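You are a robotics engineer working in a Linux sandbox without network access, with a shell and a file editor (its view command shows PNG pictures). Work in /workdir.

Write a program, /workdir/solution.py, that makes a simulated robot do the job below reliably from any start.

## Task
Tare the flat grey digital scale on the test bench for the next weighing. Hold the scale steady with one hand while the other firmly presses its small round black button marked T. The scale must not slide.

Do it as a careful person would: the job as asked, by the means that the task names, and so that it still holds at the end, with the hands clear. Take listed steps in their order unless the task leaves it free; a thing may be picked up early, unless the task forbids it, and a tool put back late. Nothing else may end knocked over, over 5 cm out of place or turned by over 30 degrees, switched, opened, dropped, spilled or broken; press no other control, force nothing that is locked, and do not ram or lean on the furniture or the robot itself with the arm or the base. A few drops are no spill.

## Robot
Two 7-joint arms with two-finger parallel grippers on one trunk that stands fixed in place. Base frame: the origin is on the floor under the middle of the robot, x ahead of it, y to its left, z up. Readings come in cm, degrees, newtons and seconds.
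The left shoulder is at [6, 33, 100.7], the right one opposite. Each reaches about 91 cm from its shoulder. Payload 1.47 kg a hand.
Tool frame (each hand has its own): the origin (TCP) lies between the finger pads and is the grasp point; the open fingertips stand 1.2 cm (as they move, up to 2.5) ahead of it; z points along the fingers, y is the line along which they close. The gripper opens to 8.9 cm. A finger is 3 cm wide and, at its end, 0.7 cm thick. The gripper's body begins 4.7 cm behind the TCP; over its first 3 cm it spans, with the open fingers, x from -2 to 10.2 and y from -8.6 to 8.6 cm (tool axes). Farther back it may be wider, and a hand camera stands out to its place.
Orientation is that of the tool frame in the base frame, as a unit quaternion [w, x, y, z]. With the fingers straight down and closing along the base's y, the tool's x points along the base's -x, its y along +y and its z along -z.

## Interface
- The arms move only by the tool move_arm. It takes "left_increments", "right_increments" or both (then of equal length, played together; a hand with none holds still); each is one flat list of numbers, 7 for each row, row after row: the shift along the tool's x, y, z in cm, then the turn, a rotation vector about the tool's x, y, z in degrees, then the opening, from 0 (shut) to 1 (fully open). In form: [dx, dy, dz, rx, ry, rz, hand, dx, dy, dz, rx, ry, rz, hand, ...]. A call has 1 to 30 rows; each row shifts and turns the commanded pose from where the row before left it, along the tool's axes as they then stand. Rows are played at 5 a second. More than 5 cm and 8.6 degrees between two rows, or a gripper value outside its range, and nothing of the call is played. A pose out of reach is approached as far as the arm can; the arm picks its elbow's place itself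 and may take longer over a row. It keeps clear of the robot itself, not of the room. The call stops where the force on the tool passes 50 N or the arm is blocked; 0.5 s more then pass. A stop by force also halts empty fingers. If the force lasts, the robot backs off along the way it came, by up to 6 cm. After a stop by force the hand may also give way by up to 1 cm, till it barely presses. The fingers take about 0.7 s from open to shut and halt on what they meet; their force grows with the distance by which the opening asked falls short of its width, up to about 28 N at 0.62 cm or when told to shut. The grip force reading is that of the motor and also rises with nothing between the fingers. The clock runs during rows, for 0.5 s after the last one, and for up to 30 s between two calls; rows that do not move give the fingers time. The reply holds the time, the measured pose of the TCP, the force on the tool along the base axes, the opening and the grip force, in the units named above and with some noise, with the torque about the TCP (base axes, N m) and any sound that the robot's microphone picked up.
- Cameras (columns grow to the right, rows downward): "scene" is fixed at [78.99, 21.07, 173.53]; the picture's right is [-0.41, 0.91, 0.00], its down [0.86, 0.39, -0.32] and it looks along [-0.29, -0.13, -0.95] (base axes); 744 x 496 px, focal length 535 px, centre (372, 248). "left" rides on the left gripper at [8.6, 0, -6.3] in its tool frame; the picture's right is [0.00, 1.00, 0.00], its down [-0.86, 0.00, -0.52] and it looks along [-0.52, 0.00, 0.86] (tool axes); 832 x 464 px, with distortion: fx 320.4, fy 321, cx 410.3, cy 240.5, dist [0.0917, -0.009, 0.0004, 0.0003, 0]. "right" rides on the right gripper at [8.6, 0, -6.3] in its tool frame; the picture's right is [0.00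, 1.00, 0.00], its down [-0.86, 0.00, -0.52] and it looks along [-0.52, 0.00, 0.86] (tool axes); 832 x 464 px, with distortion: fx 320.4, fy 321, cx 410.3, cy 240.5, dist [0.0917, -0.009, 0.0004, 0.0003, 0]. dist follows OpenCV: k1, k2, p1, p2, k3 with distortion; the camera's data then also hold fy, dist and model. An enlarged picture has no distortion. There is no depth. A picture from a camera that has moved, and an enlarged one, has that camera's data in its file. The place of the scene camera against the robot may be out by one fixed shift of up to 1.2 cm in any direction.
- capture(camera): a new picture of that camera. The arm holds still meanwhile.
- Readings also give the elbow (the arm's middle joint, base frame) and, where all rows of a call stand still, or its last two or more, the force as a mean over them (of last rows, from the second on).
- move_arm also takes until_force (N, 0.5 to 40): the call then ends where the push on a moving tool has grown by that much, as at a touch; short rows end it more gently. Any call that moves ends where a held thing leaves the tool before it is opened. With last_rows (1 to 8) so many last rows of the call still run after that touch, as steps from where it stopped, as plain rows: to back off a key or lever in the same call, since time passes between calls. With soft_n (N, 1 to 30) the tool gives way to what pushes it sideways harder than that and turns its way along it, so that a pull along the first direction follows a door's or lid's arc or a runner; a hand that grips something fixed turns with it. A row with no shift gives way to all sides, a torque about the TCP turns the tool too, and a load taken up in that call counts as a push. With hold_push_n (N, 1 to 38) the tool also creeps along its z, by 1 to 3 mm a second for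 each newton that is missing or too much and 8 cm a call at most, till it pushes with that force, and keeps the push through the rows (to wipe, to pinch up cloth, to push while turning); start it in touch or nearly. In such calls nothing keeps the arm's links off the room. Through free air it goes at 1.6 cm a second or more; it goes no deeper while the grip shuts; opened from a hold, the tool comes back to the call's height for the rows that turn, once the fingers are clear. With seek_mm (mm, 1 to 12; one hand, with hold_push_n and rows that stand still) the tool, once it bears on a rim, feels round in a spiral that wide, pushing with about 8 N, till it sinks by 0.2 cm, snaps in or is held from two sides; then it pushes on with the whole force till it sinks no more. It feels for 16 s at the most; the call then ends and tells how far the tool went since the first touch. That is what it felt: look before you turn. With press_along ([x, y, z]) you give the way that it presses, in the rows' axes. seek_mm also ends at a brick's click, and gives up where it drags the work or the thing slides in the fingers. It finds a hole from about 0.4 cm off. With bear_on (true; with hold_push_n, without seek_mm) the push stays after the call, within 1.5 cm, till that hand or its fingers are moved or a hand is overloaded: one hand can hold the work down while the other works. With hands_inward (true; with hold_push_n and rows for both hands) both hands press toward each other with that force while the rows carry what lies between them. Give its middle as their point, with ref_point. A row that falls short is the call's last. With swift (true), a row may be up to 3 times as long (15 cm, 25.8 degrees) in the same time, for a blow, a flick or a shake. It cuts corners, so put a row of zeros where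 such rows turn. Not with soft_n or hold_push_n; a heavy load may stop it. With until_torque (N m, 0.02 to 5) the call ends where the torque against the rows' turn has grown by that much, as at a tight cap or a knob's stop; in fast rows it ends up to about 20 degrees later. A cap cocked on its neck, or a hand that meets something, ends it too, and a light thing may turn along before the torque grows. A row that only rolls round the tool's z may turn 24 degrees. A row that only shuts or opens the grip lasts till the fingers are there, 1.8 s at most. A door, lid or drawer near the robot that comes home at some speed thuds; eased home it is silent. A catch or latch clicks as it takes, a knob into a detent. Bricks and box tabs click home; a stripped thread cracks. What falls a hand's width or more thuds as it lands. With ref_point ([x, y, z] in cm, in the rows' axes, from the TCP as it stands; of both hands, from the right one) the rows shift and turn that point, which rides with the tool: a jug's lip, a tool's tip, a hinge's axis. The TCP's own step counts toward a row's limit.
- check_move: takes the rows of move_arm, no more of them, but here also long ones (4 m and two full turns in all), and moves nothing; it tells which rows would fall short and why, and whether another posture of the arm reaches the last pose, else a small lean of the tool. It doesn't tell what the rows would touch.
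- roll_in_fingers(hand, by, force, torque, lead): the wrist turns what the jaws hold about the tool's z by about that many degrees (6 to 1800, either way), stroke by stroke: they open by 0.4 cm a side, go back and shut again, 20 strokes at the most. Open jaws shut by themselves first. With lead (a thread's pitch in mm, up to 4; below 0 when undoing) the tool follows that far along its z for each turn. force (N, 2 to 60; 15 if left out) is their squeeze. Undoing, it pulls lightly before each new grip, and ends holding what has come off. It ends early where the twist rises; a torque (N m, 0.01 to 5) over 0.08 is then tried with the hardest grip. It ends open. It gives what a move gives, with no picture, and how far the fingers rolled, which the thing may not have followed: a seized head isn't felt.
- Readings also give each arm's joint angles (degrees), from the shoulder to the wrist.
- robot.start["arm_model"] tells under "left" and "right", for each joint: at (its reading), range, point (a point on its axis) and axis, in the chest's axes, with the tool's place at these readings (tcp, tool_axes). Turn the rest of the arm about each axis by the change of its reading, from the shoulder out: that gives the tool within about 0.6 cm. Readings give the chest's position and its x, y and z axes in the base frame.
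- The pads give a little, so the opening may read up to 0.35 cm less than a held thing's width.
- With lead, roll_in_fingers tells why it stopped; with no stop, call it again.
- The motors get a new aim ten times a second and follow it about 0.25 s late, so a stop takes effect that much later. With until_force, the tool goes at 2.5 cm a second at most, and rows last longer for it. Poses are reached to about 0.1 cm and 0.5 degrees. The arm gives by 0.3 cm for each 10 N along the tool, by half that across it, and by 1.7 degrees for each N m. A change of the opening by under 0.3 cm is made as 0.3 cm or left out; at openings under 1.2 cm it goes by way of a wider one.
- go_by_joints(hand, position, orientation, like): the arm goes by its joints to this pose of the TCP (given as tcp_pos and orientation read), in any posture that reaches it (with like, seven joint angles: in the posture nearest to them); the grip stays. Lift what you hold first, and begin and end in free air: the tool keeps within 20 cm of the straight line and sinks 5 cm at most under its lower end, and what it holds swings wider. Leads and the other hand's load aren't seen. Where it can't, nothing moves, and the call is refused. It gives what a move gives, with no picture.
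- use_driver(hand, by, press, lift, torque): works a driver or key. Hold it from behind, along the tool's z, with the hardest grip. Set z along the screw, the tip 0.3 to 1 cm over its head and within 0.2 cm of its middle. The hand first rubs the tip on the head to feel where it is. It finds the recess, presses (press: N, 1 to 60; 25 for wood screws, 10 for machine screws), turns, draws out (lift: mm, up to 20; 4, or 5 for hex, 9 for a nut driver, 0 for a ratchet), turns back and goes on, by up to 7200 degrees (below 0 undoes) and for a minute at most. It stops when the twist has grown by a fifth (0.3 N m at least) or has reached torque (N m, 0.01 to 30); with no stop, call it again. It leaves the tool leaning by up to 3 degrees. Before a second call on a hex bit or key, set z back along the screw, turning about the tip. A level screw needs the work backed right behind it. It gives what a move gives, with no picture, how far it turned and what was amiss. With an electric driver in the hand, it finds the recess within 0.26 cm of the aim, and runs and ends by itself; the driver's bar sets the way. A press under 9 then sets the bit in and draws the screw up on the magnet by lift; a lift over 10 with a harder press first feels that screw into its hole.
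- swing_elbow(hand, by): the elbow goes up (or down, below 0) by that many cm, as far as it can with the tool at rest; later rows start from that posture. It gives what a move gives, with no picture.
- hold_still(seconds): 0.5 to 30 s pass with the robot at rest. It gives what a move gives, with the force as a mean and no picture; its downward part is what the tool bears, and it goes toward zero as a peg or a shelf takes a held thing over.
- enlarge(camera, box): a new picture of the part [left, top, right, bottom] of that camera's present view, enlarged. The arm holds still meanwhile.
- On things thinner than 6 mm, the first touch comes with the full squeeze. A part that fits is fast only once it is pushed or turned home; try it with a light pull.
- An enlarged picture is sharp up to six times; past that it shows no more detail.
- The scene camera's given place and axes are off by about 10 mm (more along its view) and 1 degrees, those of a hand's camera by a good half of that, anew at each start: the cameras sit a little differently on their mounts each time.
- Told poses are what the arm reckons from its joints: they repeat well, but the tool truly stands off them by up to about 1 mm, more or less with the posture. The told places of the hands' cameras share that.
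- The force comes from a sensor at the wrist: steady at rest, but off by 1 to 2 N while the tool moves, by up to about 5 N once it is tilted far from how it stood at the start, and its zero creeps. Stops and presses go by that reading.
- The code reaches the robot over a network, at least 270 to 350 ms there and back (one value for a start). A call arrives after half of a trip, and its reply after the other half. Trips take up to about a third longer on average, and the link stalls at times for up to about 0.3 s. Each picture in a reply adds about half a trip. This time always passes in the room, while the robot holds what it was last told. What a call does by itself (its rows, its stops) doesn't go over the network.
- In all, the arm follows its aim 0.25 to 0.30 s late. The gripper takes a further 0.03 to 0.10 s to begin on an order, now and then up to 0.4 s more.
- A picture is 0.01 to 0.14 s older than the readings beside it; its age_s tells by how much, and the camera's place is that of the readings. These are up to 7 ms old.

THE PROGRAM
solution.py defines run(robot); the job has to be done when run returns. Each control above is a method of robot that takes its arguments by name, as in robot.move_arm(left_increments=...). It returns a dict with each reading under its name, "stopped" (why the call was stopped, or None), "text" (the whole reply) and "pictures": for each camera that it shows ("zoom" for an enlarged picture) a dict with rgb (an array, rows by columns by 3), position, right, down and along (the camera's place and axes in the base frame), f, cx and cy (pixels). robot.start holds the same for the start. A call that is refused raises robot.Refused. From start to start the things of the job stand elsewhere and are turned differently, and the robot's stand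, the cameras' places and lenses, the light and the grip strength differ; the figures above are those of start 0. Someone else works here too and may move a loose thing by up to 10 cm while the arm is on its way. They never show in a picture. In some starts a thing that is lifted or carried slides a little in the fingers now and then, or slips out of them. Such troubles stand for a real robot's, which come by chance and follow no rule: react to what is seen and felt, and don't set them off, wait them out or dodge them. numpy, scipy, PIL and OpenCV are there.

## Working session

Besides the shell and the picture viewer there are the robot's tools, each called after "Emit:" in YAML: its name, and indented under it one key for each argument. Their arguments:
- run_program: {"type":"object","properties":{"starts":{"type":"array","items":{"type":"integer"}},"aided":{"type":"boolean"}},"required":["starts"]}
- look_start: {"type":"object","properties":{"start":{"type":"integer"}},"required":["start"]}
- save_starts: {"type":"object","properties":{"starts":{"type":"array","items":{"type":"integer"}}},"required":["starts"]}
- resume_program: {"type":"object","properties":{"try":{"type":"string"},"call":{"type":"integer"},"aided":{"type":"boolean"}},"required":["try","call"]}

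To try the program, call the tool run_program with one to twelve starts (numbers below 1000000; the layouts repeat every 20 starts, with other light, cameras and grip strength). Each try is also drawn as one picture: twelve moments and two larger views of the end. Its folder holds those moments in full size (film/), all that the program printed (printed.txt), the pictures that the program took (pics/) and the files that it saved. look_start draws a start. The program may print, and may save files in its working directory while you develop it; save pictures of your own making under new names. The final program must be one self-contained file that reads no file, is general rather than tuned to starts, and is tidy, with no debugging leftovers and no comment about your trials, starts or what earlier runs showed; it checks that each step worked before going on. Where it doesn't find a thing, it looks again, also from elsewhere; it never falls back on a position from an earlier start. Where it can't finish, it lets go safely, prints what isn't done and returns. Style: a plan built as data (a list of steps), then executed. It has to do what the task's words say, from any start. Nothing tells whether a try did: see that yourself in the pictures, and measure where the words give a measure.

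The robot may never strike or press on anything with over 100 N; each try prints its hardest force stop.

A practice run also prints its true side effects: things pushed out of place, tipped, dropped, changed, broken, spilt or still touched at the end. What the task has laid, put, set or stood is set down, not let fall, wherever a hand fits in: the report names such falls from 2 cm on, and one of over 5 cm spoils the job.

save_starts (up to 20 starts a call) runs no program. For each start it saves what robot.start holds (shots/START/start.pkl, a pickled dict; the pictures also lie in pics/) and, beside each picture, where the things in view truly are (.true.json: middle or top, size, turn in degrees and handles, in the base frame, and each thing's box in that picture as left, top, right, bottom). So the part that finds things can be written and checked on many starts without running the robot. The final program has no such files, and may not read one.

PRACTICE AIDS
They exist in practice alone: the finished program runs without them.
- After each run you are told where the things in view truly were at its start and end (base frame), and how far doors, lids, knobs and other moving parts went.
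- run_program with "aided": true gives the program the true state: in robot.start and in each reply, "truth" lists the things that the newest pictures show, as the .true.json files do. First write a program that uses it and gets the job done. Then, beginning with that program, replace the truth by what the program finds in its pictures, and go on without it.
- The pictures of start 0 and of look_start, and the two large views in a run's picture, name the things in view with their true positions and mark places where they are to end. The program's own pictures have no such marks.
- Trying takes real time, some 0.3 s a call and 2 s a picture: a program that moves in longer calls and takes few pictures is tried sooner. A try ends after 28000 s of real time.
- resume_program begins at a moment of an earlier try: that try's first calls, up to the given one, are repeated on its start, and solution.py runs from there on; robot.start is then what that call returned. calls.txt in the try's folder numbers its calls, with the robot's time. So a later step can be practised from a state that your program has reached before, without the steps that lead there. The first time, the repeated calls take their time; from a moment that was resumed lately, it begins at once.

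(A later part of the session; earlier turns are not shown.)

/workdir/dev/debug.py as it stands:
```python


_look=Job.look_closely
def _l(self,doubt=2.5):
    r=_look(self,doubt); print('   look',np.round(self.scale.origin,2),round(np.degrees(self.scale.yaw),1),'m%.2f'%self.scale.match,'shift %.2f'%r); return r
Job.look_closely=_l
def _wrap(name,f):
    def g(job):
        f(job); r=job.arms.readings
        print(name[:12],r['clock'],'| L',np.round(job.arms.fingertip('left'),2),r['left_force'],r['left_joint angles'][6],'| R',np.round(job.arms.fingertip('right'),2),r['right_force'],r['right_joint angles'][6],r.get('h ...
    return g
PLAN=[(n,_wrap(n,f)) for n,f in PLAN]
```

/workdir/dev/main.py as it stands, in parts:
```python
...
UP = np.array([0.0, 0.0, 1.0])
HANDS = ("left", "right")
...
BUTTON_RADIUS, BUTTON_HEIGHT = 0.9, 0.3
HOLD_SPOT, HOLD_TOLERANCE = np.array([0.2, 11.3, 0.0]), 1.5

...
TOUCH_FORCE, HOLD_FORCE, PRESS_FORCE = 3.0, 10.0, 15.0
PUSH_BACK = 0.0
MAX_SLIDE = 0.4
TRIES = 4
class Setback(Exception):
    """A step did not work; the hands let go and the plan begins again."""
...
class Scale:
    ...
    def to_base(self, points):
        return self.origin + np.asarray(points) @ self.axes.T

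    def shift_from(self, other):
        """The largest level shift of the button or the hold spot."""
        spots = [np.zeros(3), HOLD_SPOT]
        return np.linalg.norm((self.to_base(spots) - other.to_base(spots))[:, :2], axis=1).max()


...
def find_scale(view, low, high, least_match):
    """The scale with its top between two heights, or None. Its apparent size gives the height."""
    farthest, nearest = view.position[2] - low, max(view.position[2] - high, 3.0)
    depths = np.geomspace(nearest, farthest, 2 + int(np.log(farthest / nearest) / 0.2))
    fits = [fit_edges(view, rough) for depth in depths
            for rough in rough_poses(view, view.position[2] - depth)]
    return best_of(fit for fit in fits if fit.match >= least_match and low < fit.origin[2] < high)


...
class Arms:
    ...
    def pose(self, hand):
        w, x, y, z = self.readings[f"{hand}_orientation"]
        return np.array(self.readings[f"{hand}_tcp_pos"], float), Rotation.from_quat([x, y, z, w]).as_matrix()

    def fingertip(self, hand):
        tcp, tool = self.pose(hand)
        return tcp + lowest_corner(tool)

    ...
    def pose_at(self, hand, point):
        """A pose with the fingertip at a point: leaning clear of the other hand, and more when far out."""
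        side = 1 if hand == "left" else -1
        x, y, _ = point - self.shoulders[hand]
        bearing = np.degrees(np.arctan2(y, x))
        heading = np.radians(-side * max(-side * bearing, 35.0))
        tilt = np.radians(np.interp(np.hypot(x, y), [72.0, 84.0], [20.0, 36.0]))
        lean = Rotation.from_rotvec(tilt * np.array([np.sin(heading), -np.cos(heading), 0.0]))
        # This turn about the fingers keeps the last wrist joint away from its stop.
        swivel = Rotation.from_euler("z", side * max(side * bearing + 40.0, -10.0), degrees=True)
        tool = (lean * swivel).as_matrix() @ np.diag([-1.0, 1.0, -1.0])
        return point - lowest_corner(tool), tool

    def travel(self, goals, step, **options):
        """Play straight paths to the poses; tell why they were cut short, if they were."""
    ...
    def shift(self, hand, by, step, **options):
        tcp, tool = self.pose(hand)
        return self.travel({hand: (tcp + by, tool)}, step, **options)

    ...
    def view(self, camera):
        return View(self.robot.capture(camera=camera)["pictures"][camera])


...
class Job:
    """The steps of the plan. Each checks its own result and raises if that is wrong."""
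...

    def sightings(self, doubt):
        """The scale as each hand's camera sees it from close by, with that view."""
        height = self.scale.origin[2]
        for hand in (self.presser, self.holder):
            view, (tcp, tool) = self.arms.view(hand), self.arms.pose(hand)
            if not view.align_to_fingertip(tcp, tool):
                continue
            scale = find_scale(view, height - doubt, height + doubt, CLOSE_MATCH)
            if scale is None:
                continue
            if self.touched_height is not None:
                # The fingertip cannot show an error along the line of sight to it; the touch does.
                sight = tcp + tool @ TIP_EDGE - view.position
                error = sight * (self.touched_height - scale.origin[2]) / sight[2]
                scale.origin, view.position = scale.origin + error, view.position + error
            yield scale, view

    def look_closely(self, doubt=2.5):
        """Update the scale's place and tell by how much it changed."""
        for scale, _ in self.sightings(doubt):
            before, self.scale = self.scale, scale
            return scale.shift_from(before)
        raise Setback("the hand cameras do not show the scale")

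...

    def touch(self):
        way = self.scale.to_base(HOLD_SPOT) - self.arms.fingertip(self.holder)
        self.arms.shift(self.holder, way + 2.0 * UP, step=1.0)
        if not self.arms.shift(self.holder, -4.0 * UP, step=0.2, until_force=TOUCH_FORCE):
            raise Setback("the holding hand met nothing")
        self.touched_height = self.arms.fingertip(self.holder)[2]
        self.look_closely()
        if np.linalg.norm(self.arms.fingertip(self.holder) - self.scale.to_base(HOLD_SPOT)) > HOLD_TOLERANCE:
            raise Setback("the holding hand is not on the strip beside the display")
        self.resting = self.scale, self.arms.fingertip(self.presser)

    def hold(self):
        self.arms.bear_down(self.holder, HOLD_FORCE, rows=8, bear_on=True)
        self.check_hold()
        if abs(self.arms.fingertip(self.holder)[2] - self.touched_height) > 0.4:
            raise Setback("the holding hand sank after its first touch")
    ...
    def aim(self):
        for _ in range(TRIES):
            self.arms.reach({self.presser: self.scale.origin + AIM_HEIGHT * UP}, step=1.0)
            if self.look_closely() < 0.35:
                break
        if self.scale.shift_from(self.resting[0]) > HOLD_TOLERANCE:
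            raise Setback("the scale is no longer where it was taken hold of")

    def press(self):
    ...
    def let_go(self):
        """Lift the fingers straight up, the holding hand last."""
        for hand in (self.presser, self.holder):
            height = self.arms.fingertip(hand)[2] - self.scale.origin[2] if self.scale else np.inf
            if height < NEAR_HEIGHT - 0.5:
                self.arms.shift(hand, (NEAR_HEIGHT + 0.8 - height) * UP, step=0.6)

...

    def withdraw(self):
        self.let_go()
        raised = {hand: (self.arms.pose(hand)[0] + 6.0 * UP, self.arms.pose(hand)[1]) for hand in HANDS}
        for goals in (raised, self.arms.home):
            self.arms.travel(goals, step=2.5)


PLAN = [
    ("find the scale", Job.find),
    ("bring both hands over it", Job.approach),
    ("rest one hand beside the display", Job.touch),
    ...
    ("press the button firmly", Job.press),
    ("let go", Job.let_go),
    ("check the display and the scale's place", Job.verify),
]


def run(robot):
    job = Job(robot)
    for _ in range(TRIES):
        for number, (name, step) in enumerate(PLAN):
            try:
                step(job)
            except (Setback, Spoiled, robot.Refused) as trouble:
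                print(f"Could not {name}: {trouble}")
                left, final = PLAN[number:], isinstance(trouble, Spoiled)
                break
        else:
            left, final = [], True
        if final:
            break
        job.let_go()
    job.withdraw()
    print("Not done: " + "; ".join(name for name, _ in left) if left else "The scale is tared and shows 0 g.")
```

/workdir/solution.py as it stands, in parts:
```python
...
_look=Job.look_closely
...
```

```bash
cd /workdir; cp dev/main.py dev/main_v1.py; python3 - <<'EOF'
s=open('dev/main.py').read()
def rep(a,b):
    global s
    assert s.count(a)==1,(s.count(a),a)
    s=s.replace(a,b)
rep("HOLD_SPOT, HOLD_TOLERANCE = np.array([0.2, 11.3, 0.0]), 1.5","HOLD_SPOT, HOLD_TOLERANCE = np.array([0.0, 11.3, 0.0]), 1.4")
rep("PUSH_BACK = 0.0\n","# A leaning hand pushes partly along its fingers; this share of the lean is taken back out.\nPUSH_BACK = 0.5\n")
rep("""    farthest, nearest = view.position[2] - low, max(view.position[2] - high, 3.0)
""","""    farthest, nearest = np.maximum(view.position[2] - np.array([low, high]), 3.0)
""")
rep("side * bearing + 40.0, -10.0","side * bearing + 46.0, -10.0")
rep('''    def touch(self):
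        way = self.scale.to_base(HOLD_SPOT) - self.arms.fingertip(self.holder)
        self.arms.shift(self.holder, way + 2.0 * UP, step=1.0)
        if not self.arms.shift(self.holder, -4.0 * UP, step=0.2, until_force=TOUCH_FORCE):
            raise Setback("the holding hand met nothing")
        self.touched_height = self.arms.fingertip(self.holder)[2]
        self.look_closely()
        if np.linalg.norm(self.arms.fingertip(self.holder) - self.scale.to_base(HOLD_SPOT)) > HOLD_TOLERANCE:
            raise Setback("the holding hand is not on the strip beside the display")
        self.resting = self.scale, self.arms.fingertip(self.presser)
''','''    def touch(self):
        """Feel for the face, and set the finger down anew if it came to rest off its spot."""
        for _ in range(TRIES):
            self.arms.shift(self.holder, self.to_hold_spot() + 2.0 * UP, step=1.0)
            if not self.arms.shift(self.holder, -4.0 * UP, step=0.2, until_force=TOUCH_FORCE):
                raise Setback("the holding hand met nothing")
            self.touched_height = self.arms.fingertip(self.holder)[2]
            if self.look_closely() > 3.0:
                raise Setback("the scale is no longer where it was seen")
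            if np.linalg.norm(self.to_hold_spot()) < HOLD_TOLERANCE:
                self.resting = self.scale, self.arms.fingertip(self.presser)
                return
            self.arms.shift(self.holder, 2.5 * UP, step=0.6)
        raise Setback("the holding hand is not on the strip beside the display")
''')
rep('''    def sightings(self, doubt):''','''    def to_hold_spot(self):
        return self.scale.to_base(HOLD_SPOT) - self.arms.fingertip(self.holder)

    def sightings(self, doubt):''')
rep('''            if self.look_closely() < 0.35:
                break
        if self.scale.shift_from(self.resting[0]) > HOLD_TOLERANCE:
            raise Setback("the scale is no longer where it was taken hold of")
''','''            change = self.look_closely()
            if self.scale.shift_from(self.resting[0]) > HOLD_TOLERANCE:
                raise Setback("the scale is no longer where it was taken hold of")
            if change < 0.35:
                return
        raise Setback("the sightings of the button do not agree")
''')
i=s.index("def run(robot):")
s=s[:i]+'''def carry_out(job, steps, refused):
    """Run steps in order; return the names of those left undone, and whether to try again."""
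    for number, (name, step) in enumerate(steps):
        try:
            step(job)
        except (Setback, Spoiled, refused) as trouble:
            print(f"Could not {name}: {trouble}")
            return [name for name, _ in steps[number:]], not isinstance(trouble, Spoiled)
    return [], False


def run(robot):
    job = Job(robot)
    for _ in range(TRIES):
        undone, again = carry_out(job, PLAN, robot.Refused)
        if not again:
            break
        carry_out(job, [LET_GO], robot.Refused)
    undone += carry_out(job, LEAVE, robot.Refused)[0]
    print("Not done: " + "; ".join(undone) if undone else "The scale is tared and shows 0 g.")
'''
rep('''    def withdraw(self):
        self.let_go()
        raised = {hand: (self.arms.pose(hand)[0] + 6.0 * UP, self.arms.pose(hand)[1]) for hand in HANDS}
        for goals in (raised, self.arms.home):
            self.arms.travel(goals, step=2.5)


PLAN = [''','''    def withdraw(self):
        raised = {hand: (self.arms.pose(hand)[0] + 6.0 * UP, self.arms.pose(hand)[1]) for hand in HANDS}
        for goals in (raised, self.arms.home):
            stopped = self.arms.travel(goals, step=2.5)
            if stopped:
                raise Setback(stopped)


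LET_GO = ("let go", Job.let_go)
PLAN = [''')
rep('''    ("let go", Job.let_go),
    ("check the display and the scale's place", Job.verify),
]
''','''    LET_GO,
    ("check the display and the scale's place", Job.verify),
]
LEAVE = [LET_GO, ("take the hands away", Job.withdraw)]
''')
open('dev/main.py','w').write(s)
EOF
cat dev/main.py dev/debug.py > solution.py; python3 -c "import solution"
```

```text
(no output)
```

Emit:
run_program:
  starts: [1,5,6,8,9,10,11,13,14,15,16,17]

```text
start 1: the program ran to its end; ended at 42 s after 22 calls; force stops 0; side effects: none; picture: runs/012_start1/film.png
truly, at the start (base frame, cm): digital scale middle [74.0, 12.0, 88.9], turned -90.0 degrees; digital scale tare button middle [65.4, 6.5, 89.9], slid to -0.0 (shut 0.0, open 0.2); route card middle [65.8, -10.0, 88.0], turned -88.0 degrees; red tray middle [65.8, 34.0, 89.2], turned -90.0 degrees
truly, at the end (base frame, cm): digital scale middle [74.0, 12.0, 88.9], turned -90.0 degrees; digital scale tare button middle [65.4, 6.5, 89.9], slid to -0.0 (shut 0.0, open 0.2); route card middle [65.8, -10.0, 88.0], turned -88.0 degrees; red tray middle [65.8, 34.0, 89.2], turned -90.0 degrees
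truly, parts that move: digital scale tare button slides from 0 (shut) to 2 (open) mm: -0 at the start, -0 to 2 on the way, -0 at the end; right bench drawer slides from 0 (shut) to 350 (open) mm: 0 at the start, 0 to 0 on the way, 0 at the end
find the sca 0.0 | L [ 35.49  19.68 112.7 ] [0.0, 0.0, 0.0] -141.4 | R [ 39.1   -9.42 107.93] [0.0, 0.0, 0.0] -141.2 
   look [66.19  6.5  89.12] -0.4 m0.91 shift 0.77
   look [66.21  6.54 89.09] -0.6 m0.70 shift 0.06
bring both h 11.0 | L [66.24 17.82 92.33] [0.6, 0.6, -0.4] -155.7 | R [66.35  6.52 92.33] [-0.2, 0.2, -0.1] -140.8 
   look [65.15  6.57 89.8 ] -0.8 m0.68 shift 1.05
rest one han 16.1 | L [66.28 17.8  89.8 ] [0.3, 0.6, 0.3] -158.3 | R [66.33  6.51 92.34] [0.2, 0.1, 0.1] -140.8 
hold the sca 19.7 | L [66.32 17.8  89.79] [-1.2, -0.6, 10.4] -159.0 | R [66.31  6.51 92.36] [0.2, 0.1, 0.0] -140.8 
   look [65.11  6.54 89.8 ] -1.0 m0.64 shift 0.05
aim the othe 21.0 | L [66.32 17.8  89.79] [-0.8, -0.5, 10.5] -159.0 | R [65.18  6.53 92.08] [0.3, -0.2, 0.3] -140.6 
press the bu 26.8 | L [66.33 17.79 89.79] [-0.2, -0.7, 10.0] -159.0 | R [64.96  6.49 89.66] [-2.2, -2.0, 16.2] -141.2 click
let go 32.2 | L [66.21 17.82 92.89] [0.3, 0.6, 0.1] -155.7 | R [64.75  6.38 92.24] [0.4, 0.0, -0.1] -139.9 
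check the di 33.5 | L [66.28 17.94 92.88] [0.5, 0.6, -0.1] -155.9 | R [66.32  6.49 92.34] [0.2, -0.3, -0.4] -140.1 
The scale is tared and shows 0 g.

start 5: the program ran to its end; ended at 39 s after 22 calls; force stops 0; side effects: none; picture: runs/012_start5/film.png
truly, at the start (base frame, cm): digital scale middle [69.0, 12.0, 88.9], turned -90.0 degrees; digital scale tare button middle [60.4, 6.5, 89.9], slid to -0.0 (shut 0.0, open 0.2); route card middle [60.8, -10.0, 88.0], turned -88.0 degrees; red tray middle [60.8, 34.0, 89.2], turned -90.0 degrees
truly, at the end (base frame, cm): digital scale middle [69.0, 12.0, 88.9], turned -90.0 degrees; digital scale tare button middle [60.4, 6.5, 89.9], slid to -0.0 (shut 0.0, open 0.2); route card middle [60.8, -10.0, 88.0], turned -88.0 degrees; red tray middle [60.8, 34.0, 89.2], turned -90.0 degrees
truly, parts that move: digital scale tare button slides from 0 (shut) to 2 (open) mm: -0 at the start, -0 to 2 on the way, -0 at the end; right bench drawer slides from 0 (shut) to 350 (open) mm: 0 at the start, 0 to 0 on the way, 0 at the end
find the sca 0.0 | L [ 33.95  19.49 115.84] [0.0, 0.0, 0.0] -138.1 | R [ 37.36 -11.66 116.17] [0.0, 0.0, 0.0] -141.6 
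   look [60.51  6.58 89.42] -0.3 m0.84 shift 1.20
   look [60.71  6.62 89.42] -0.7 m0.60 shift 0.27
bring both h 10.3 | L [60.64 17.89 92.64] [0.5, 0.3, 0.8] -154.4 | R [60.46  6.64 92.63] [0.2, 0.1, 0.2] -141.0 
   look [60.18  6.59 89.73] -0.8 m0.55 shift 0.53
rest one han 15.7 | L [60.8  17.88 89.73] [0.3, 0.1, 0.7] -158.7 | R [60.46  6.62 92.64] [-0.1, -0.1, -0.1] -141.0 
hold the sca 19.0 | L [60.84 17.87 89.72] [-2.6, -0.5, 10.5] -159.3 | R [60.44  6.61 92.66] [-0.1, -0.2, 0.0] -141.0 
   look [60.46  6.68 89.73] -1.0 m0.60 shift 0.33
aim the othe 20.1 | L [60.84 17.87 89.72] [-2.5, -0.6, 10.5] -159.3 | R [60.22  6.66 92.08] [0.2, -0.3, -0.1] -141.5 
press the bu 26.8 | L [60.85 17.88 89.72] [-1.6, -0.4, 9.9] -159.4 | R [60.4   6.57 89.69] [-1.7, -1.8, 14.9] -141.7 click
let go 31.3 | L [60.71 18.02 93.02] [0.0, 0.4, 0.1] -154.3 | R [60.22  6.53 92.33] [-0.1, -0.4, 0.0] -140.4 
check the di 32.3 | L [60.71 18.02 92.97] [0.2, 0.2, 0.2] -154.3 | R [60.43  6.6  92.61] [0.1, -0.3, 0.0] -141.1 
The scale is tared and shows 0 g.

start 6: the program ran to its end; ended at 39 s after 21 calls; force stops 0; side effects: none; picture: runs/012_start6/film.png
truly, at the start (base frame, cm): digital scale middle [69.0, 2.0, 88.9], turned -90.0 degrees; digital scale tare button middle [60.4, -3.5, 89.9], slid to -0.0 (shut 0.0, open 0.2); route card middle [60.8, -20.0, 88.0], turned -88.0 degrees; red tray middle [60.8, 24.0, 89.2], turned -90.0 degrees
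truly, at the end (base frame, cm): digital scale middle [69.0, 2.0, 88.9], turned -90.0 degrees; digital scale tare button middle [60.4, -3.5, 89.9], slid to -0.0 (shut 0.0, open 0.2); route card middle [60.8, -20.0, 88.0], turned -88.0 degrees; red tray middle [60.8, 24.0, 89.2], turned -90.0 degrees
truly, parts that move: digital scale tare button slides from 0 (shut) to 2 (open) mm: -0 at the start, -0 to 2 on the way, -0 at the end; right bench drawer slides from 0 (shut) to 350 (open) mm: 0 at the start, 0 to 0 on the way, 0 at the end
find the sca 0.0 | L [ 37.56  13.94 116.05] [0.0, 0.0, 0.0] -138.5 | R [ 34.4  -18.71 112.68] [0.0, 0.0, 0.0] -136.1 
   look [60.63 -3.35 89.48] 0.1 m0.82 shift 1.34
   look [60.61 -3.4  89.48] -0.2 m0.68 shift 0.06
bring both h 10.0 | L [60.54  7.85 92.71] [0.4, 0.5, 0.3] -150.3 | R [60.58 -3.27 92.66] [0.1, 0.1, 0.0] -151.6 
   look [60.37 -3.36 89.66] -0.2 m0.67 shift 0.24
rest one han 15.7 | L [60.66  7.89 89.66] [0.1, 0.5, 0.5] -152.7 | R [60.57 -3.25 92.68] [0.0, 0.0, -0.1] -151.6 
hold the sca 19.1 | L [60.72  7.9  89.64] [-0.4, 0.3, 9.6] -153.2 | R [60.55 -3.25 92.7 ] [0.0, 0.1, -0.1] -151.6 
   look [60.29 -3.35 89.66] -0.1 m0.62 shift 0.10
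aim the othe 20.4 | L [60.72  7.9  89.64] [-0.3, 0.2, 9.4] -153.2 | R [60.35 -3.34 91.93] [0.0, 0.2, -0.1] -151.5 
press the bu 26.4 | L [60.71  7.9  89.64] [-0.1, 0.3, 10.3] -153.3 | R [60.24 -3.42 89.72] [-3.7, -0.1, 16.1] -153.6 click
let go 31.1 | L [60.55  7.88 92.85] [0.2, 0.3, -0.1] -150.0 | R [60.09 -3.54 92.41] [-0.2, 0.2, -0.1] -150.6 
check the di 32.2 | L [60.54  7.87 92.83] [0.2, 0.2, -0.1] -150.0 | R [60.58 -3.22 92.69] [-0.1, 0.1, -0.1] -150.1 
The scale is tared and shows 0 g.

start 8: the program ran to its end; ended at 38 s after 21 calls; force stops 0; side effects: none; picture: runs/012_start8/film.png
truly, at the start (base frame, cm): digital scale middle [69.0, 7.0, 88.9], turned -90.0 degrees; digital scale tare button middle [60.4, 1.5, 89.9], slid to -0.0 (shut 0.0, open 0.2); route card middle [60.8, -15.0, 88.0], turned -88.0 degrees; red tray middle [60.8, 29.0, 89.2], turned -90.0 degrees
truly, at the end (base frame, cm): digital scale middle [69.0, 7.0, 88.9], turned -90.0 degrees; digital scale tare button middle [60.4, 1.5, 89.9], slid to -0.0 (shut 0.0, open 0.2); route card middle [60.8, -15.0, 88.0], turned -88.0 degrees; red tray middle [60.8, 29.0, 89.2], turned -90.0 degrees
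truly, parts that move: digital scale tare button slides from 0 (shut) to 2 (open) mm: -0 at the start, -0 to 2 on the way, -0 at the end; right bench drawer slides from 0 (shut) to 350 (open) mm: 0 at the start, 0 to 0 on the way, 0 at the end
find the sca 0.0 | L [ 36.34  14.59 112.37] [0.0, 0.0, 0.0] -143.5 | R [ 37.97  -9.83 114.03] [0.0, 0.0, 0.0] -141.9 
   look [60.57  1.57 89.55] -0.4 m0.86 shift 3.05
   look [60.57  1.57 89.57] -0.4 m0.67 shift 0.01
bring both h 9.9 | L [60.6  12.81 92.7 ] [-0.6, -0.3, -0.2] -147.0 | R [60.49  1.66 92.8 ] [-0.2, 0.1, 0.0] -139.1 
   look [60.31  1.57 89.72] -0.5 m0.63 shift 0.26
rest one han 15.3 | L [60.68 12.91 89.72] [-0.7, -0.4, 0.2] -149.2 | R [60.47  1.65 92.8 ] [-0.1, 0.1, 0.0] -139.1 
hold the sca 18.8 | L [60.72 12.89 89.71] [-2.5, 0.0, 11.0] -149.9 | R [60.45  1.65 92.82] [-0.1, 0.1, 0.0] -139.1 
   look [60.31  1.56 89.72] -0.5 m0.64 shift 0.01
aim the othe 20.6 | L [60.72 12.89 89.71] [-2.2, -0.3, 10.8] -149.9 | R [60.36  1.53 91.93] [-0.3, 0.3, 0.0] -139.9 
press the bu 26.3 | L [60.73 12.9  89.7 ] [-1.8, -0.1, 10.6] -149.9 | R [60.28  1.5  89.65] [-1.8, -2.3, 16.3] -139.7 click
let go 30.9 | L [60.67 12.89 92.92] [-0.9, -0.3, -0.3] -147.1 | R [60.1   1.39 92.21] [-0.3, 0.0, -0.2] -139.0 
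check the di 32.0 | L [60.62 12.9  92.89] [-0.9, -0.3, -0.4] -147.1 | R [60.46  1.62 92.81] [-0.2, -0.1, -0.1] -139.2 
The scale is tared and shows 0 g.

start 9: the program ran to its end; ended at 37 s after 21 calls; force stops 0; side effects: none; picture: runs/012_start9/film.png
truly, at the start (base frame, cm): digital scale middle [74.0, 12.0, 88.9], turned -90.0 degrees; digital scale tare button middle [65.4, 6.5, 89.9], slid to -0.0 (shut 0.0, open 0.2); route card middle [65.8, -10.0, 88.0], turned -88.0 degrees; red tray middle [65.8, 34.0, 89.2], turned -90.0 degrees
truly, at the end (base frame, cm): digital scale middle [74.0, 12.0, 88.9], turned -90.0 degrees; digital scale tare button middle [65.4, 6.5, 89.9], slid to -0.0 (shut 0.0, open 0.2); route card middle [65.8, -10.0, 88.0], turned -88.0 degrees; red tray middle [65.8, 34.0, 89.2], turned -90.0 degrees
truly, parts that move: digital scale tare button slides from 0 (shut) to 2 (open) mm: -0 at the start, -0 to 2 on the way, -0 at the end; right bench drawer slides from 0 (shut) to 350 (open) mm: 0 at the start, 0 to 0 on the way, 0 at the end
find the sca 0.0 | L [ 34.97  17.68 110.89] [0.0, 0.0, 0.0] -142.4 | R [ 37.16  -6.34 112.59] [0.0, 0.0, 0.0] -140.8 
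   look [65.05  6.59 89.96] 0.4 m0.89 shift 1.57
   look [65.22  6.61 89.86] -0.1 m0.71 shift 0.27
bring both h 9.4 | L [64.93 17.84 93.29] [0.3, 0.2, 0.7] -153.7 | R [65.03  6.57 93.31] [0.1, -0.2, -0.1] -136.2 
   look [65.31  6.58 89.71] -0.4 m0.60 shift 0.15
rest one han 15.0 | L [65.23 17.85 89.71] [-0.3, 0.0, 0.7] -156.5 | R [65.04  6.54 93.24] [0.1, 0.2, -0.2] -136.2 
hold the sca 18.2 | L [65.29 17.84 89.69] [-1.6, -0.5, 10.7] -157.0 | R [65.02  6.53 93.26] [0.2, 0.1, -0.1] -136.2 
   look [65.21  6.57 89.71] -0.5 m0.64 shift 0.10
aim the othe 19.4 | L [65.29 17.84 89.69] [-1.5, -0.6, 10.6] -157.0 | R [65.33  6.59 91.94] [0.3, -0.1, -0.3] -136.3 
press the bu 25.0 | L [65.28 17.84 89.69] [-0.7, -0.6, 9.9] -157.1 | R [65.11  6.52 89.68] [-1.5, -1.8, 15.7] -136.7 click
let go 29.5 | L [65.13 17.97 92.91] [-0.1, -0.1, -0.2] -153.5 | R [64.91  6.37 92.23] [0.3, -0.1, -0.6] -136.1 
check the di 30.5 | L [65.14 17.96 92.89] [0.1, -0.1, -0.1] -153.5 | R [65.04  6.53 93.14] [0.4, -0.1, -0.5] -135.6 
The scale is tared and shows 0 g.

start 10: the program ran to its end; ended at 42 s after 22 calls; force stops 0; side effects: none; picture: runs/012_start10/film.png
truly, at the start (base frame, cm): digital scale middle [69.0, 12.0, 88.9], turned -90.0 degrees; digital scale tare button middle [60.4, 6.5, 89.9], slid to -0.0 (shut 0.0, open 0.2); route card middle [60.8, -10.0, 88.0], turned -88.0 degrees; red tray middle [60.8, 34.0, 89.2], turned -90.0 degrees; rag middle [64.8, -38.1, 88.3], its own corners [[52.9, -26.6, 88.1], [53.2, -49.1, 88.1], [76.6, -49.3, 88.1], [76.7, -26.5, 88.2]], 96% lying open
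truly, at the end (base frame, cm): digital scale middle [69.0, 12.0, 88.9], turned -90.0 degrees; digital scale tare button middle [60.4, 6.5, 89.9], slid to -0.0 (shut 0.0, open 0.2); route card middle [60.8, -10.0, 88.0], turned -88.0 degrees; red tray middle [60.8, 34.0, 89.2], turned -90.0 degrees; rag middle [64.8, -38.1, 88.3], its own corners [[52.9, -26.6, 88.1], [53.2, -49.1, 88.1], [76.6, -49.3, 88.1], [76.7, -26.5, 88.2]], 96% lying open
truly, parts that move: digital scale tare button slides from 0 (shut) to 2 (open) mm: -0 at the start, -0 to 2 on the way, -0 at the end; right bench drawer slides from 0 (shut) to 350 (open) mm: 0 at the start, 0 to 0 on the way, 0 at the end
find the sca 0.0 | L [ 35.17  17.18 114.96] [0.0, 0.0, 0.0] -145.7 | R [ 35.65 -12.49 106.01] [0.0, 0.0, 0.0] -139.9 
   look [61.36  6.57 88.84] -0.0 m0.80 shift 2.03
   look [61.47  6.63 88.79] 0.1 m0.71 shift 0.13
bring both h 11.2 | L [61.35 17.91 92.05] [0.0, 0.3, 0.6] -150.0 | R [61.34  6.59 92.06] [-0.6, -0.2, -0.5] -142.9 
   look [60.21  6.57 89.72] -0.1 m0.69 shift 1.26
rest one han 16.7 | L [61.53 18.03 89.72] [0.0, 0.6, 0.8] -152.3 | R [61.35  6.57 92.06] [-0.5, -0.3, -0.2] -142.9 
hold the sca 20.1 | L [61.57 18.01 89.71] [-3.0, 1.4, 10.1] -152.6 | R [61.32  6.57 92.08] [-0.8, -0.2, -0.2] -142.9 
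   look [60.31  6.6  89.72] -0.2 m0.65 shift 0.13
aim the othe 21.6 | L [61.57 18.01 89.71] [-2.7, 1.1, 10.2] -152.6 | R [60.25  6.61 92.04] [-0.5, -0.1, -0.2] -142.6 
press the bu 27.8 | L [61.57 18.01 89.71] [-2.0, 1.3, 9.6] -152.7 | R [60.22  6.53 89.62] [-2.6, -2.5, 16.5] -143.7 click
let go 32.5 | L [61.41 18.02 93.01] [0.3, 0.3, 0.5] -148.9 | R [60.01  6.39 92.28] [-0.4, -0.4, -0.5] -142.2 
check the di 33.8 | L [61.39 18.   92.96] [0.4, 0.4, 0.6] -148.9 | R [61.39  6.58 92.14] [0.0, 0.0, 0.1] -142.0 
The scale is tared and shows 0 g.

start 11: the program ran to its end; ended at 37 s after 21 calls; force stops 0; side effects: none; picture: runs/012_start11/film.png
truly, at the start (base frame, cm): digital scale middle [69.0, 7.0, 88.9], turned -90.0 degrees; digital scale tare button middle [60.4, 1.5, 89.9], slid to -0.0 (shut 0.0, open 0.2); route card middle [60.8, -15.0, 88.0], turned -88.0 degrees; red tray middle [60.8, 29.0, 89.2], turned -90.0 degrees
truly, at the end (base frame, cm): digital scale middle [69.0, 7.0, 88.9], turned -90.0 degrees; digital scale tare button middle [60.4, 1.5, 89.9], slid to -0.0 (shut 0.0, open 0.2); route card middle [60.8, -15.0, 88.0], turned -88.0 degrees; red tray middle [60.8, 29.0, 89.2], turned -90.0 degrees
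truly, parts that move: digital scale tare button slides from 0 (shut) to 2 (open) mm: -0 at the start, -0 to 2 on the way, -0 at the end; right bench drawer slides from 0 (shut) to 350 (open) mm: 0 at the start, 0 to 0 on the way, 0 at the end
find the sca 0.0 | L [ 36.03  15.35 112.38] [0.0, 0.0, 0.0] -136.9 | R [ 37.23 -12.21 114.66] [0.0, 0.0, 0.0] -141.0 
   look [61.12  1.45 89.37] -0.4 m0.86 shift 0.32
   look [61.02  1.46 89.35] -0.8 m0.65 shift 0.10
bring both h 9.6 | L [61.18 12.71 92.58] [-0.2, 0.1, 0.2] -153.3 | R [61.01  1.52 92.56] [-0.4, -0.2, 0.1] -144.1 
   look [60.55  1.49 89.65] -1.0 m0.63 shift 0.47
rest one han 14.9 | L [61.16 12.74 89.65] [-0.1, 0.0, 0.7] -156.8 | R [61.03  1.55 92.57] [-0.3, -0.4, 0.0] -144.1 
hold the sca 18.2 | L [61.19 12.73 89.63] [-2.6, 1.1, 10.4] -157.2 | R [61.01  1.54 92.59] [-0.5, -0.5, 0.0] -144.1 
   look [60.6   1.48 89.65] -1.0 m0.61 shift 0.06
aim the othe 19.2 | L [61.19 12.74 89.63] [-2.6, 1.0, 10.1] -157.2 | R [60.59  1.47 91.96] [-0.3, 0.0, -0.3] -143.5 
press the bu 25.0 | L [61.18 12.73 89.63] [-1.4, 0.8, 9.7] -157.2 | R [60.49  1.43 89.72] [-3.4, -1.5, 15.8] -145.4 click
let go 29.5 | L [61.16 12.75 92.94] [-0.1, 0.1, 0.6] -153.3 | R [60.31  1.31 92.26] [-0.5, 0.0, 0.0] -143.7 
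check the di 30.6 | L [61.13 12.72 92.91] [-0.1, 0.3, 0.5] -153.3 | R [61.11  1.56 92.53] [-0.2, -0.1, -0.1] -142.8 
The scale is tared and shows 0 g.

start 13: the program ran to its end; ended at 37 s after 21 calls; force stops 0; side effects: none; picture: runs/012_start13/film.png
truly, at the start (base frame, cm): digital scale middle [69.0, 7.0, 88.9], turned -90.0 degrees; digital scale tare button middle [60.4, 1.5, 89.9], slid to -0.0 (shut 0.0, open 0.2); red tray middle [60.8, 29.0, 89.2], turned -90.0 degrees; route card middle [60.8, -15.0, 88.0], turned -88.0 degrees; green tray middle [60.8, 47.0, 89.2], turned -90.0 degrees; right bench drawer middle [62.0, 34.7, 75.8], slid to 0.0 (shut 0.0, open 35.0)
truly, at the end (base frame, cm): digital scale middle [69.0, 7.0, 88.9], turned -90.0 degrees; digital scale tare button middle [60.4, 1.5, 89.9], slid to -0.0 (shut 0.0, open 0.2); red tray middle [60.8, 29.0, 89.2], turned -90.0 degrees; route card middle [60.8, -15.0, 88.0], turned -88.0 degrees; green tray middle [60.8, 47.0, 89.2], turned -90.0 degrees; right bench drawer middle [62.0, 34.7, 75.8], slid to 0.0 (shut 0.0, open 35.0)
truly, parts that move: digital scale tare button slides from 0 (shut) to 2 (open) mm: -0 at the start, -0 to 2 on the way, -0 at the end; right bench drawer slides from 0 (shut) to 350 (open) mm: 0 at the start, 0 to 0 on the way, 0 at the end
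find the sca 0.0 | L [ 40.42  22.48 106.53] [0.0, 0.0, 0.0] -139.3 | R [ 36.34 -14.   106.29] [0.0, 0.0, 0.0] -138.2 
   look [60.6   1.53 89.47] 0.9 m0.90 shift 1.03
   look [60.63  1.6  89.42] 0.6 m0.71 shift 0.13
bring both h 9.5 | L [60.51 12.85 92.63] [-0.1, 0.1, 0.1] -161.4 | R [60.55  1.54 92.65] [0.0, -0.2, 0.2] -146.6 
   look [60.23  1.61 89.69] 0.4 m0.69 shift 0.41
rest one han 14.7 | L [60.47 12.97 89.69] [-0.1, 0.3, 0.8] -164.2 | R [60.56  1.52 92.67] [-0.1, -0.1, 0.0] -146.6 
hold the sca 18.2 | L [60.51 12.95 89.67] [-2.9, 0.9, 11.1] -164.4 | R [60.53  1.52 92.69] [0.1, 0.1, 0.0] -146.6 
   look [60.21  1.66 89.69] 0.5 m0.66 shift 0.06
aim the othe 19.2 | L [60.51 12.96 89.67] [-2.7, 0.8, 10.8] -164.4 | R [60.17  1.64 91.94] [0.1, -0.1, 0.2] -146.5 
press the bu 24.9 | L [60.5  12.96 89.67] [-1.9, 0.8, 10.4] -164.5 | R [60.13  1.62 89.63] [-2.9, -0.7, 15.4] -148.5 click
let go 29.4 | L [60.43 13.   93.07] [0.2, 0.0, 0.2] -159.7 | R [60.02  1.51 92.33] [-0.1, 0.3, 0.2] -146.2 
check the di 30.5 | L [60.44 12.98 93.05] [0.1, 0.2, 0.2] -159.7 | R [60.54  1.54 92.64] [0.6, 0.6, 0.3] -146.0 
The scale is tared and shows 0 g.

start 14: the program ran to its end; ended at 39 s after 21 calls; force stops 0; side effects: none; picture: runs/012_start14/film.png
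truly, at the start (base frame, cm): digital scale middle [69.0, 2.0, 88.9], turned -90.0 degrees; digital scale tare button middle [60.4, -3.5, 89.9], slid to -0.0 (shut 0.0, open 0.2); route card middle [60.8, -20.0, 88.0], turned -88.0 degrees; red tray middle [60.8, 24.0, 89.2], turned -90.0 degrees
truly, at the end (base frame, cm): digital scale middle [69.0, 2.0, 88.9], turned -90.0 degrees; digital scale tare button middle [60.4, -3.5, 89.9], slid to -0.0 (shut 0.0, open 0.2); route card middle [60.8, -20.0, 88.0], turned -88.0 degrees; red tray middle [60.8, 24.0, 89.2], turned -90.0 degrees
truly, parts that move: digital scale tare button slides from 0 (shut) to 2 (open) mm: -0 at the start, -0 to 2 on the way, -0 at the end; right bench drawer slides from 0 (shut) to 350 (open) mm: 0 at the start, 0 to 0 on the way, 0 at the end
find the sca 0.0 | L [ 36.32  16.74 116.17] [0.0, 0.0, 0.0] -143.1 | R [ 37.19 -12.34 106.59] [0.0, 0.0, 0.0] -140.0 
   look [60.66 -3.55 89.58] -0.2 m0.82 shift 1.51
   look [60.6  -3.52 89.58] -0.5 m0.68 shift 0.06
bring both h 10.5 | L [60.61  7.7  92.79] [0.0, 0.4, 0.0] -145.8 | R [60.63 -3.55 92.88] [-0.5, 0.4, 0.4] -145.4 
   look [60.55 -3.51 89.62] -0.5 m0.67 shift 0.05
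rest one han 16.3 | L [60.69  7.7  89.62] [-0.1, 0.0, 0.6] -148.7 | R [60.63 -3.56 92.88] [-0.6, 0.3, 0.4] -145.4 
hold the sca 19.9 | L [60.72  7.69 89.6 ] [-2.1, 0.6, 9.9] -149.2 | R [60.61 -3.55 92.89] [-0.6, 0.1, 0.4] -145.4 
   look [60.6  -3.5  89.62] -0.3 m0.62 shift 0.06
aim the othe 21.0 | L [60.72  7.69 89.6 ] [-2.3, 0.6, 10.1] -149.2 | R [60.57 -3.52 91.91] [-0.6, 0.2, 0.4] -145.9 
press the bu 26.9 | L [60.72  7.69 89.6 ] [-2.1, 0.4, 10.6] -149.2 | R [60.5  -3.56 89.68] [-3.5, -0.8, 16.0] -147.4 click
let go 31.6 | L [60.57  7.77 92.77] [0.3, 0.1, -0.2] -146.2 | R [60.35 -3.63 92.38] [-0.5, 0.4, 0.5] -145.0 
check the di 32.7 | L [60.57  7.76 92.76] [0.1, 0.2, -0.3] -146.2 | R [60.57 -3.55 92.89] [-0.5, 0.4, 0.3] -144.8 
The scale is tared and shows 0 g.

start 15: the program ran to its end; ended at 40 s after 22 calls; force stops 0; side effects: none; picture: runs/012_start15/film.png
truly, at the start (base frame, cm): digital scale middle [69.0, 7.0, 88.9], turned -90.0 degrees; digital scale tare button middle [60.4, 1.5, 89.9], slid to -0.0 (shut 0.0, open 0.2); route card middle [60.8, -15.0, 88.0], turned -88.0 degrees; red tray middle [60.8, 29.0, 89.2], turned -90.0 degrees
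truly, at the end (base frame, cm): digital scale middle [69.0, 7.0, 88.9], turned -90.0 degrees; digital scale tare button middle [60.4, 1.5, 89.9], slid to -0.0 (shut 0.0, open 0.2); route card middle [60.8, -15.0, 88.0], turned -88.0 degrees; red tray middle [60.8, 29.0, 89.2], turned -90.0 degrees
truly, parts that move: digital scale tare button slides from 0 (shut) to 2 (open) mm: -0 at the start, -0 to 2 on the way, -0 at the end; right bench drawer slides from 0 (shut) to 350 (open) mm: 0 at the start, 0 to 0 on the way, 0 at the end
find the sca 0.0 | L [ 35.75  18.03 110.49] [0.0, 0.0, 0.0] -138.2 | R [ 36.14 -15.12 108.02] [0.0, 0.0, 0.0] -140.2 
   look [61.36  1.49 89.09] -0.4 m0.75 shift 3.72
   look [61.38  1.6  88.99] -0.5 m0.66 shift 0.13
bring both h 10.6 | L [61.5  12.88 92.29] [0.4, -0.3, 0.3] -154.1 | R [61.3   1.53 92.29] [0.2, -0.4, 0.0] -144.5 
   look [60.47  1.61 89.64] -0.5 m0.64 shift 0.92
rest one han 16.2 | L [61.57 12.95 89.64] [0.2, -0.1, 0.3] -156.7 | R [61.3   1.5  92.29] [-0.2, -0.4, 0.3] -144.5 
hold the sca 19.6 | L [61.59 12.93 89.63] [-1.6, -0.6, 9.5] -157.3 | R [61.28  1.5  92.31] [0.0, -0.6, 0.2] -144.5 
   look [60.5   1.62 89.64] -0.8 m0.64 shift 0.09
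aim the othe 20.6 | L [61.6  12.93 89.63] [-1.5, -0.6, 9.6] -157.3 | R [60.44  1.62 91.95] [0.3, -0.3, 0.4] -144.4 
press the bu 26.5 | L [61.59 12.93 89.63] [-1.3, -0.7, 10.5] -157.3 | R [60.48  1.6  89.74] [-2.1, -0.2, 15.7] -146.1 click
let go 31.1 | L [61.45 13.   92.95] [0.2, -0.1, -0.1] -153.0 | R [60.34  1.49 92.27] [-0.2, -0.2, 0.3] -144.2 
check the di 32.1 | L [61.43 12.99 92.92] [0.3, 0.0, -0.2] -153.0 | R [61.21  1.48 92.3 ] [0.1, -0.7, 0.2] -144.2 
The scale is tared and shows 0 g.

start 16: the program ran to its end; ended at 38 s after 21 calls; force stops 0; side effects: none; picture: runs/012_start16/film.png
truly, at the start (base frame, cm): digital scale middle [74.0, 2.0, 88.9], turned -90.0 degrees; digital scale tare button middle [65.4, -3.5, 89.9], slid to -0.0 (shut 0.0, open 0.2); route card middle [65.8, -20.0, 88.0], turned -88.0 degrees; red tray middle [65.8, 24.0, 89.2], turned -90.0 degrees
truly, at the end (base frame, cm): digital scale middle [74.0, 2.0, 88.9], turned -90.0 degrees; digital scale tare button middle [65.4, -3.5, 89.9], slid to -0.0 (shut 0.0, open 0.2); route card middle [65.8, -20.0, 88.0], turned -88.0 degrees; red tray middle [65.8, 24.0, 89.2], turned -90.0 degrees
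truly, parts that move: digital scale tare button slides from 0 (shut) to 2 (open) mm: -0 at the start, -0 to 2 on the way, -0 at the end; right bench drawer slides from 0 (shut) to 350 (open) mm: 0 at the start, 0 to 0 on the way, 0 at the end
find the sca 0.0 | L [ 36.    15.32 114.4 ] [0.0, 0.0, 0.0] -134.6 | R [ 36.13 -15.18 109.99] [0.0, 0.0, 0.0] -139.1 
   look [65.06 -3.35 89.95] -0.1 m0.83 shift 0.44
   look [65.15 -3.41 89.92] -0.4 m0.73 shift 0.17
bring both h 9.9 | L [65.16  7.96 93.03] [0.1, -0.1, 0.3] -156.9 | R [65.07 -3.29 93.22] [-0.7, -0.2, 0.3] -149.0 
   look [65.46 -3.46 89.64] -0.4 m0.67 shift 0.32
rest one han 15.8 | L [65.26  8.02 89.64] [-0.2, 0.1, 0.8] -158.9 | R [65.06 -3.32 93.17] [-0.7, -0.2, 0.0] -149.0 
hold the sca 19.1 | L [65.31  8.01 89.62] [-2.0, -0.1, 9.7] -159.3 | R [65.04 -3.32 93.19] [-0.8, -0.2, 0.0] -149.0 
   look [65.43 -3.48 89.64] -0.6 m0.70 shift 0.03
aim the othe 20.4 | L [65.31  8.   89.62] [-2.4, 0.2, 10.2] -159.3 | R [65.44 -3.46 91.92] [-0.8, -0.1, 0.1] -149.9 
press the bu 26.0 | L [65.31  8.01 89.62] [-1.1, -0.1, 9.3] -159.4 | R [65.34 -3.59 89.69] [-2.9, -0.9, 15.7] -152.1 click
let go 30.5 | L [65.1   8.06 92.86] [-0.2, 0.2, 0.0] -156.2 | R [65.17 -3.62 92.29] [-0.8, 0.1, -0.2] -149.6 
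check the di 31.5 | L [65.1   8.07 92.82] [0.0, 0.0, -0.3] -156.2 | R [65.08 -3.41 93.12] [-0.5, -0.3, -0.1] -148.4 
The scale is tared and shows 0 g.

start 17: the program ran to its end; ended at 37 s after 21 calls; force stops 0; side effects: none; picture: runs/012_start17/film.png
truly, at the start (base frame, cm): digital scale middle [69.0, 7.0, 88.9], turned -90.0 degrees; digital scale tare button middle [60.4, 1.5, 89.9], slid to -0.0 (shut 0.0, open 0.2); red tray middle [60.8, 29.0, 89.2], turned -90.0 degrees; route card middle [60.8, -15.0, 88.0], turned -88.0 degrees; green tray middle [60.8, 47.0, 89.2], turned -90.0 degrees; right bench drawer middle [62.0, 34.7, 75.8], slid to 0.0 (shut 0.0, open 35.0)
truly, at the end (base frame, cm): digital scale middle [69.0, 7.0, 88.9], turned -90.0 degrees; digital scale tare button middle [60.4, 1.5, 89.9], slid to -0.0 (shut 0.0, open 0.2); red tray middle [60.8, 29.0, 89.2], turned -90.0 degrees; green tray middle [60.8, 47.0, 89.2], turned -90.0 degrees; route card middle [60.8, -15.0, 88.0], turned -88.0 degrees; right bench drawer middle [62.0, 34.7, 75.8], slid to 0.0 (shut 0.0, open 35.0)
truly, parts that move: digital scale tare button slides from 0 (shut) to 2 (open) mm: -0 at the start, -0 to 2 on the way, -0 at the end; right bench drawer slides from 0 (shut) to 350 (open) mm: 0 at the start, 0 to 0 on the way, 0 at the end
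find the sca 0.0 | L [ 39.43  24.28 108.8 ] [0.0, 0.0, 0.0] -151.6 | R [ 36.08 -10.87 116.02] [0.0, 0.0, 0.0] -141.6 
   look [60.48  1.63 89.48] -0.8 m0.83 shift 0.53
   look [60.62  1.67 89.5 ] -1.0 m0.71 shift 0.17
bring both h 9.7 | L [60.64 12.98 92.75] [-0.6, 1.0, 0.4] -150.3 | R [60.52  1.66 92.78] [0.0, 0.5, 0.0] -143.1 
   look [60.27  1.71 89.7 ] -1.1 m0.66 shift 0.35
rest one han 15.3 | L [60.86 12.97 89.7 ] [-0.8, 1.3, 1.1] -154.1 | R [60.49  1.67 92.77] [-0.1, 0.3, 0.3] -143.1 
hold the sca 18.6 | L [60.88 12.96 89.68] [-0.6, 1.1, 9.9] -154.6 | R [60.48  1.67 92.78] [-0.1, 0.3, 0.1] -143.1 
   look [60.25  1.68 89.7 ] -1.2 m0.68 shift 0.03
aim the othe 19.7 | L [60.88 12.96 89.68] [-0.3, 1.2, 9.7] -154.6 | R [60.24  1.67 91.99] [0.0, 0.4, 0.5] -142.6 
press the bu 25.5 | L [60.88 12.97 89.68] [0.3, 1.0, 9.2] -154.6 | R [60.21  1.67 89.7 ] [-2.7, -0.7, 15.1] -144.3 click
let go 30.1 | L [60.69 12.96 92.9 ] [-0.2, 1.4, 0.4] -150.5 | R [59.99  1.52 92.3 ] [0.0, 0.6, 0.0] -142.8 
check the di 31.2 | L [60.66 12.97 92.85] [-0.3, 1.3, 0.4] -150.5 | R [60.55  1.65 92.78] [-0.2, 0.3, 0.2] -142.3 
The scale is tared and shows 0 g.
```

```bash
cd /workdir; sed -i 's/^PUSH_BACK = 0.5/PUSH_BACK = 0.6/' dev/main.py; cat > dev/stale.py <<'EOF'


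_find=Job.find; _look=Job.look_closely
S={}
def _f(job):
    _find(job)
    if not S:
        rng=np.random.default_rng(int(job.arms.robot.start['left_tcp_pos'][0]*100+job.arms.robot.start['right_tcp_pos'][0]*10000))
        S['n']=int(rng.integers(0,3)); a=rng.uniform(0,2*np.pi)
        off=10*np.array([np.cos(a),np.sin(a),0]); off[0]=min(off[0],6)
        if S['n']==2: off[1]=-abs(off[1])
        print('STALE looks',S['n'],'offset',np.round(off,1))
        job.scale.origin=job.scale.origin+off
        if S['n']: job.scale.origin[2]=89.7
        job.scale.yaw+=rng.uniform(-.3,.3)
    else: print('   refind',np.round(job.scale.origin,1),'m%.2f'%job.scale.match)
def _l(self,doubt=2.5):
    if S['n']>0:
        S['n']-=1; return 0.0
    r=_look(self,doubt); print('   look',np.round(self.scale.origin,2),round(np.degrees(self.scale.yaw),1),'m%.2f'%self.scale.match,'shift %.2f'%r); return r
Job.look_closely=_l
PLAN[0]=(PLAN[0][0],_f)
EOF
cat dev/main.py dev/stale.py > solution.py; python3 -c "import solution"
```

```text
(no output)
```

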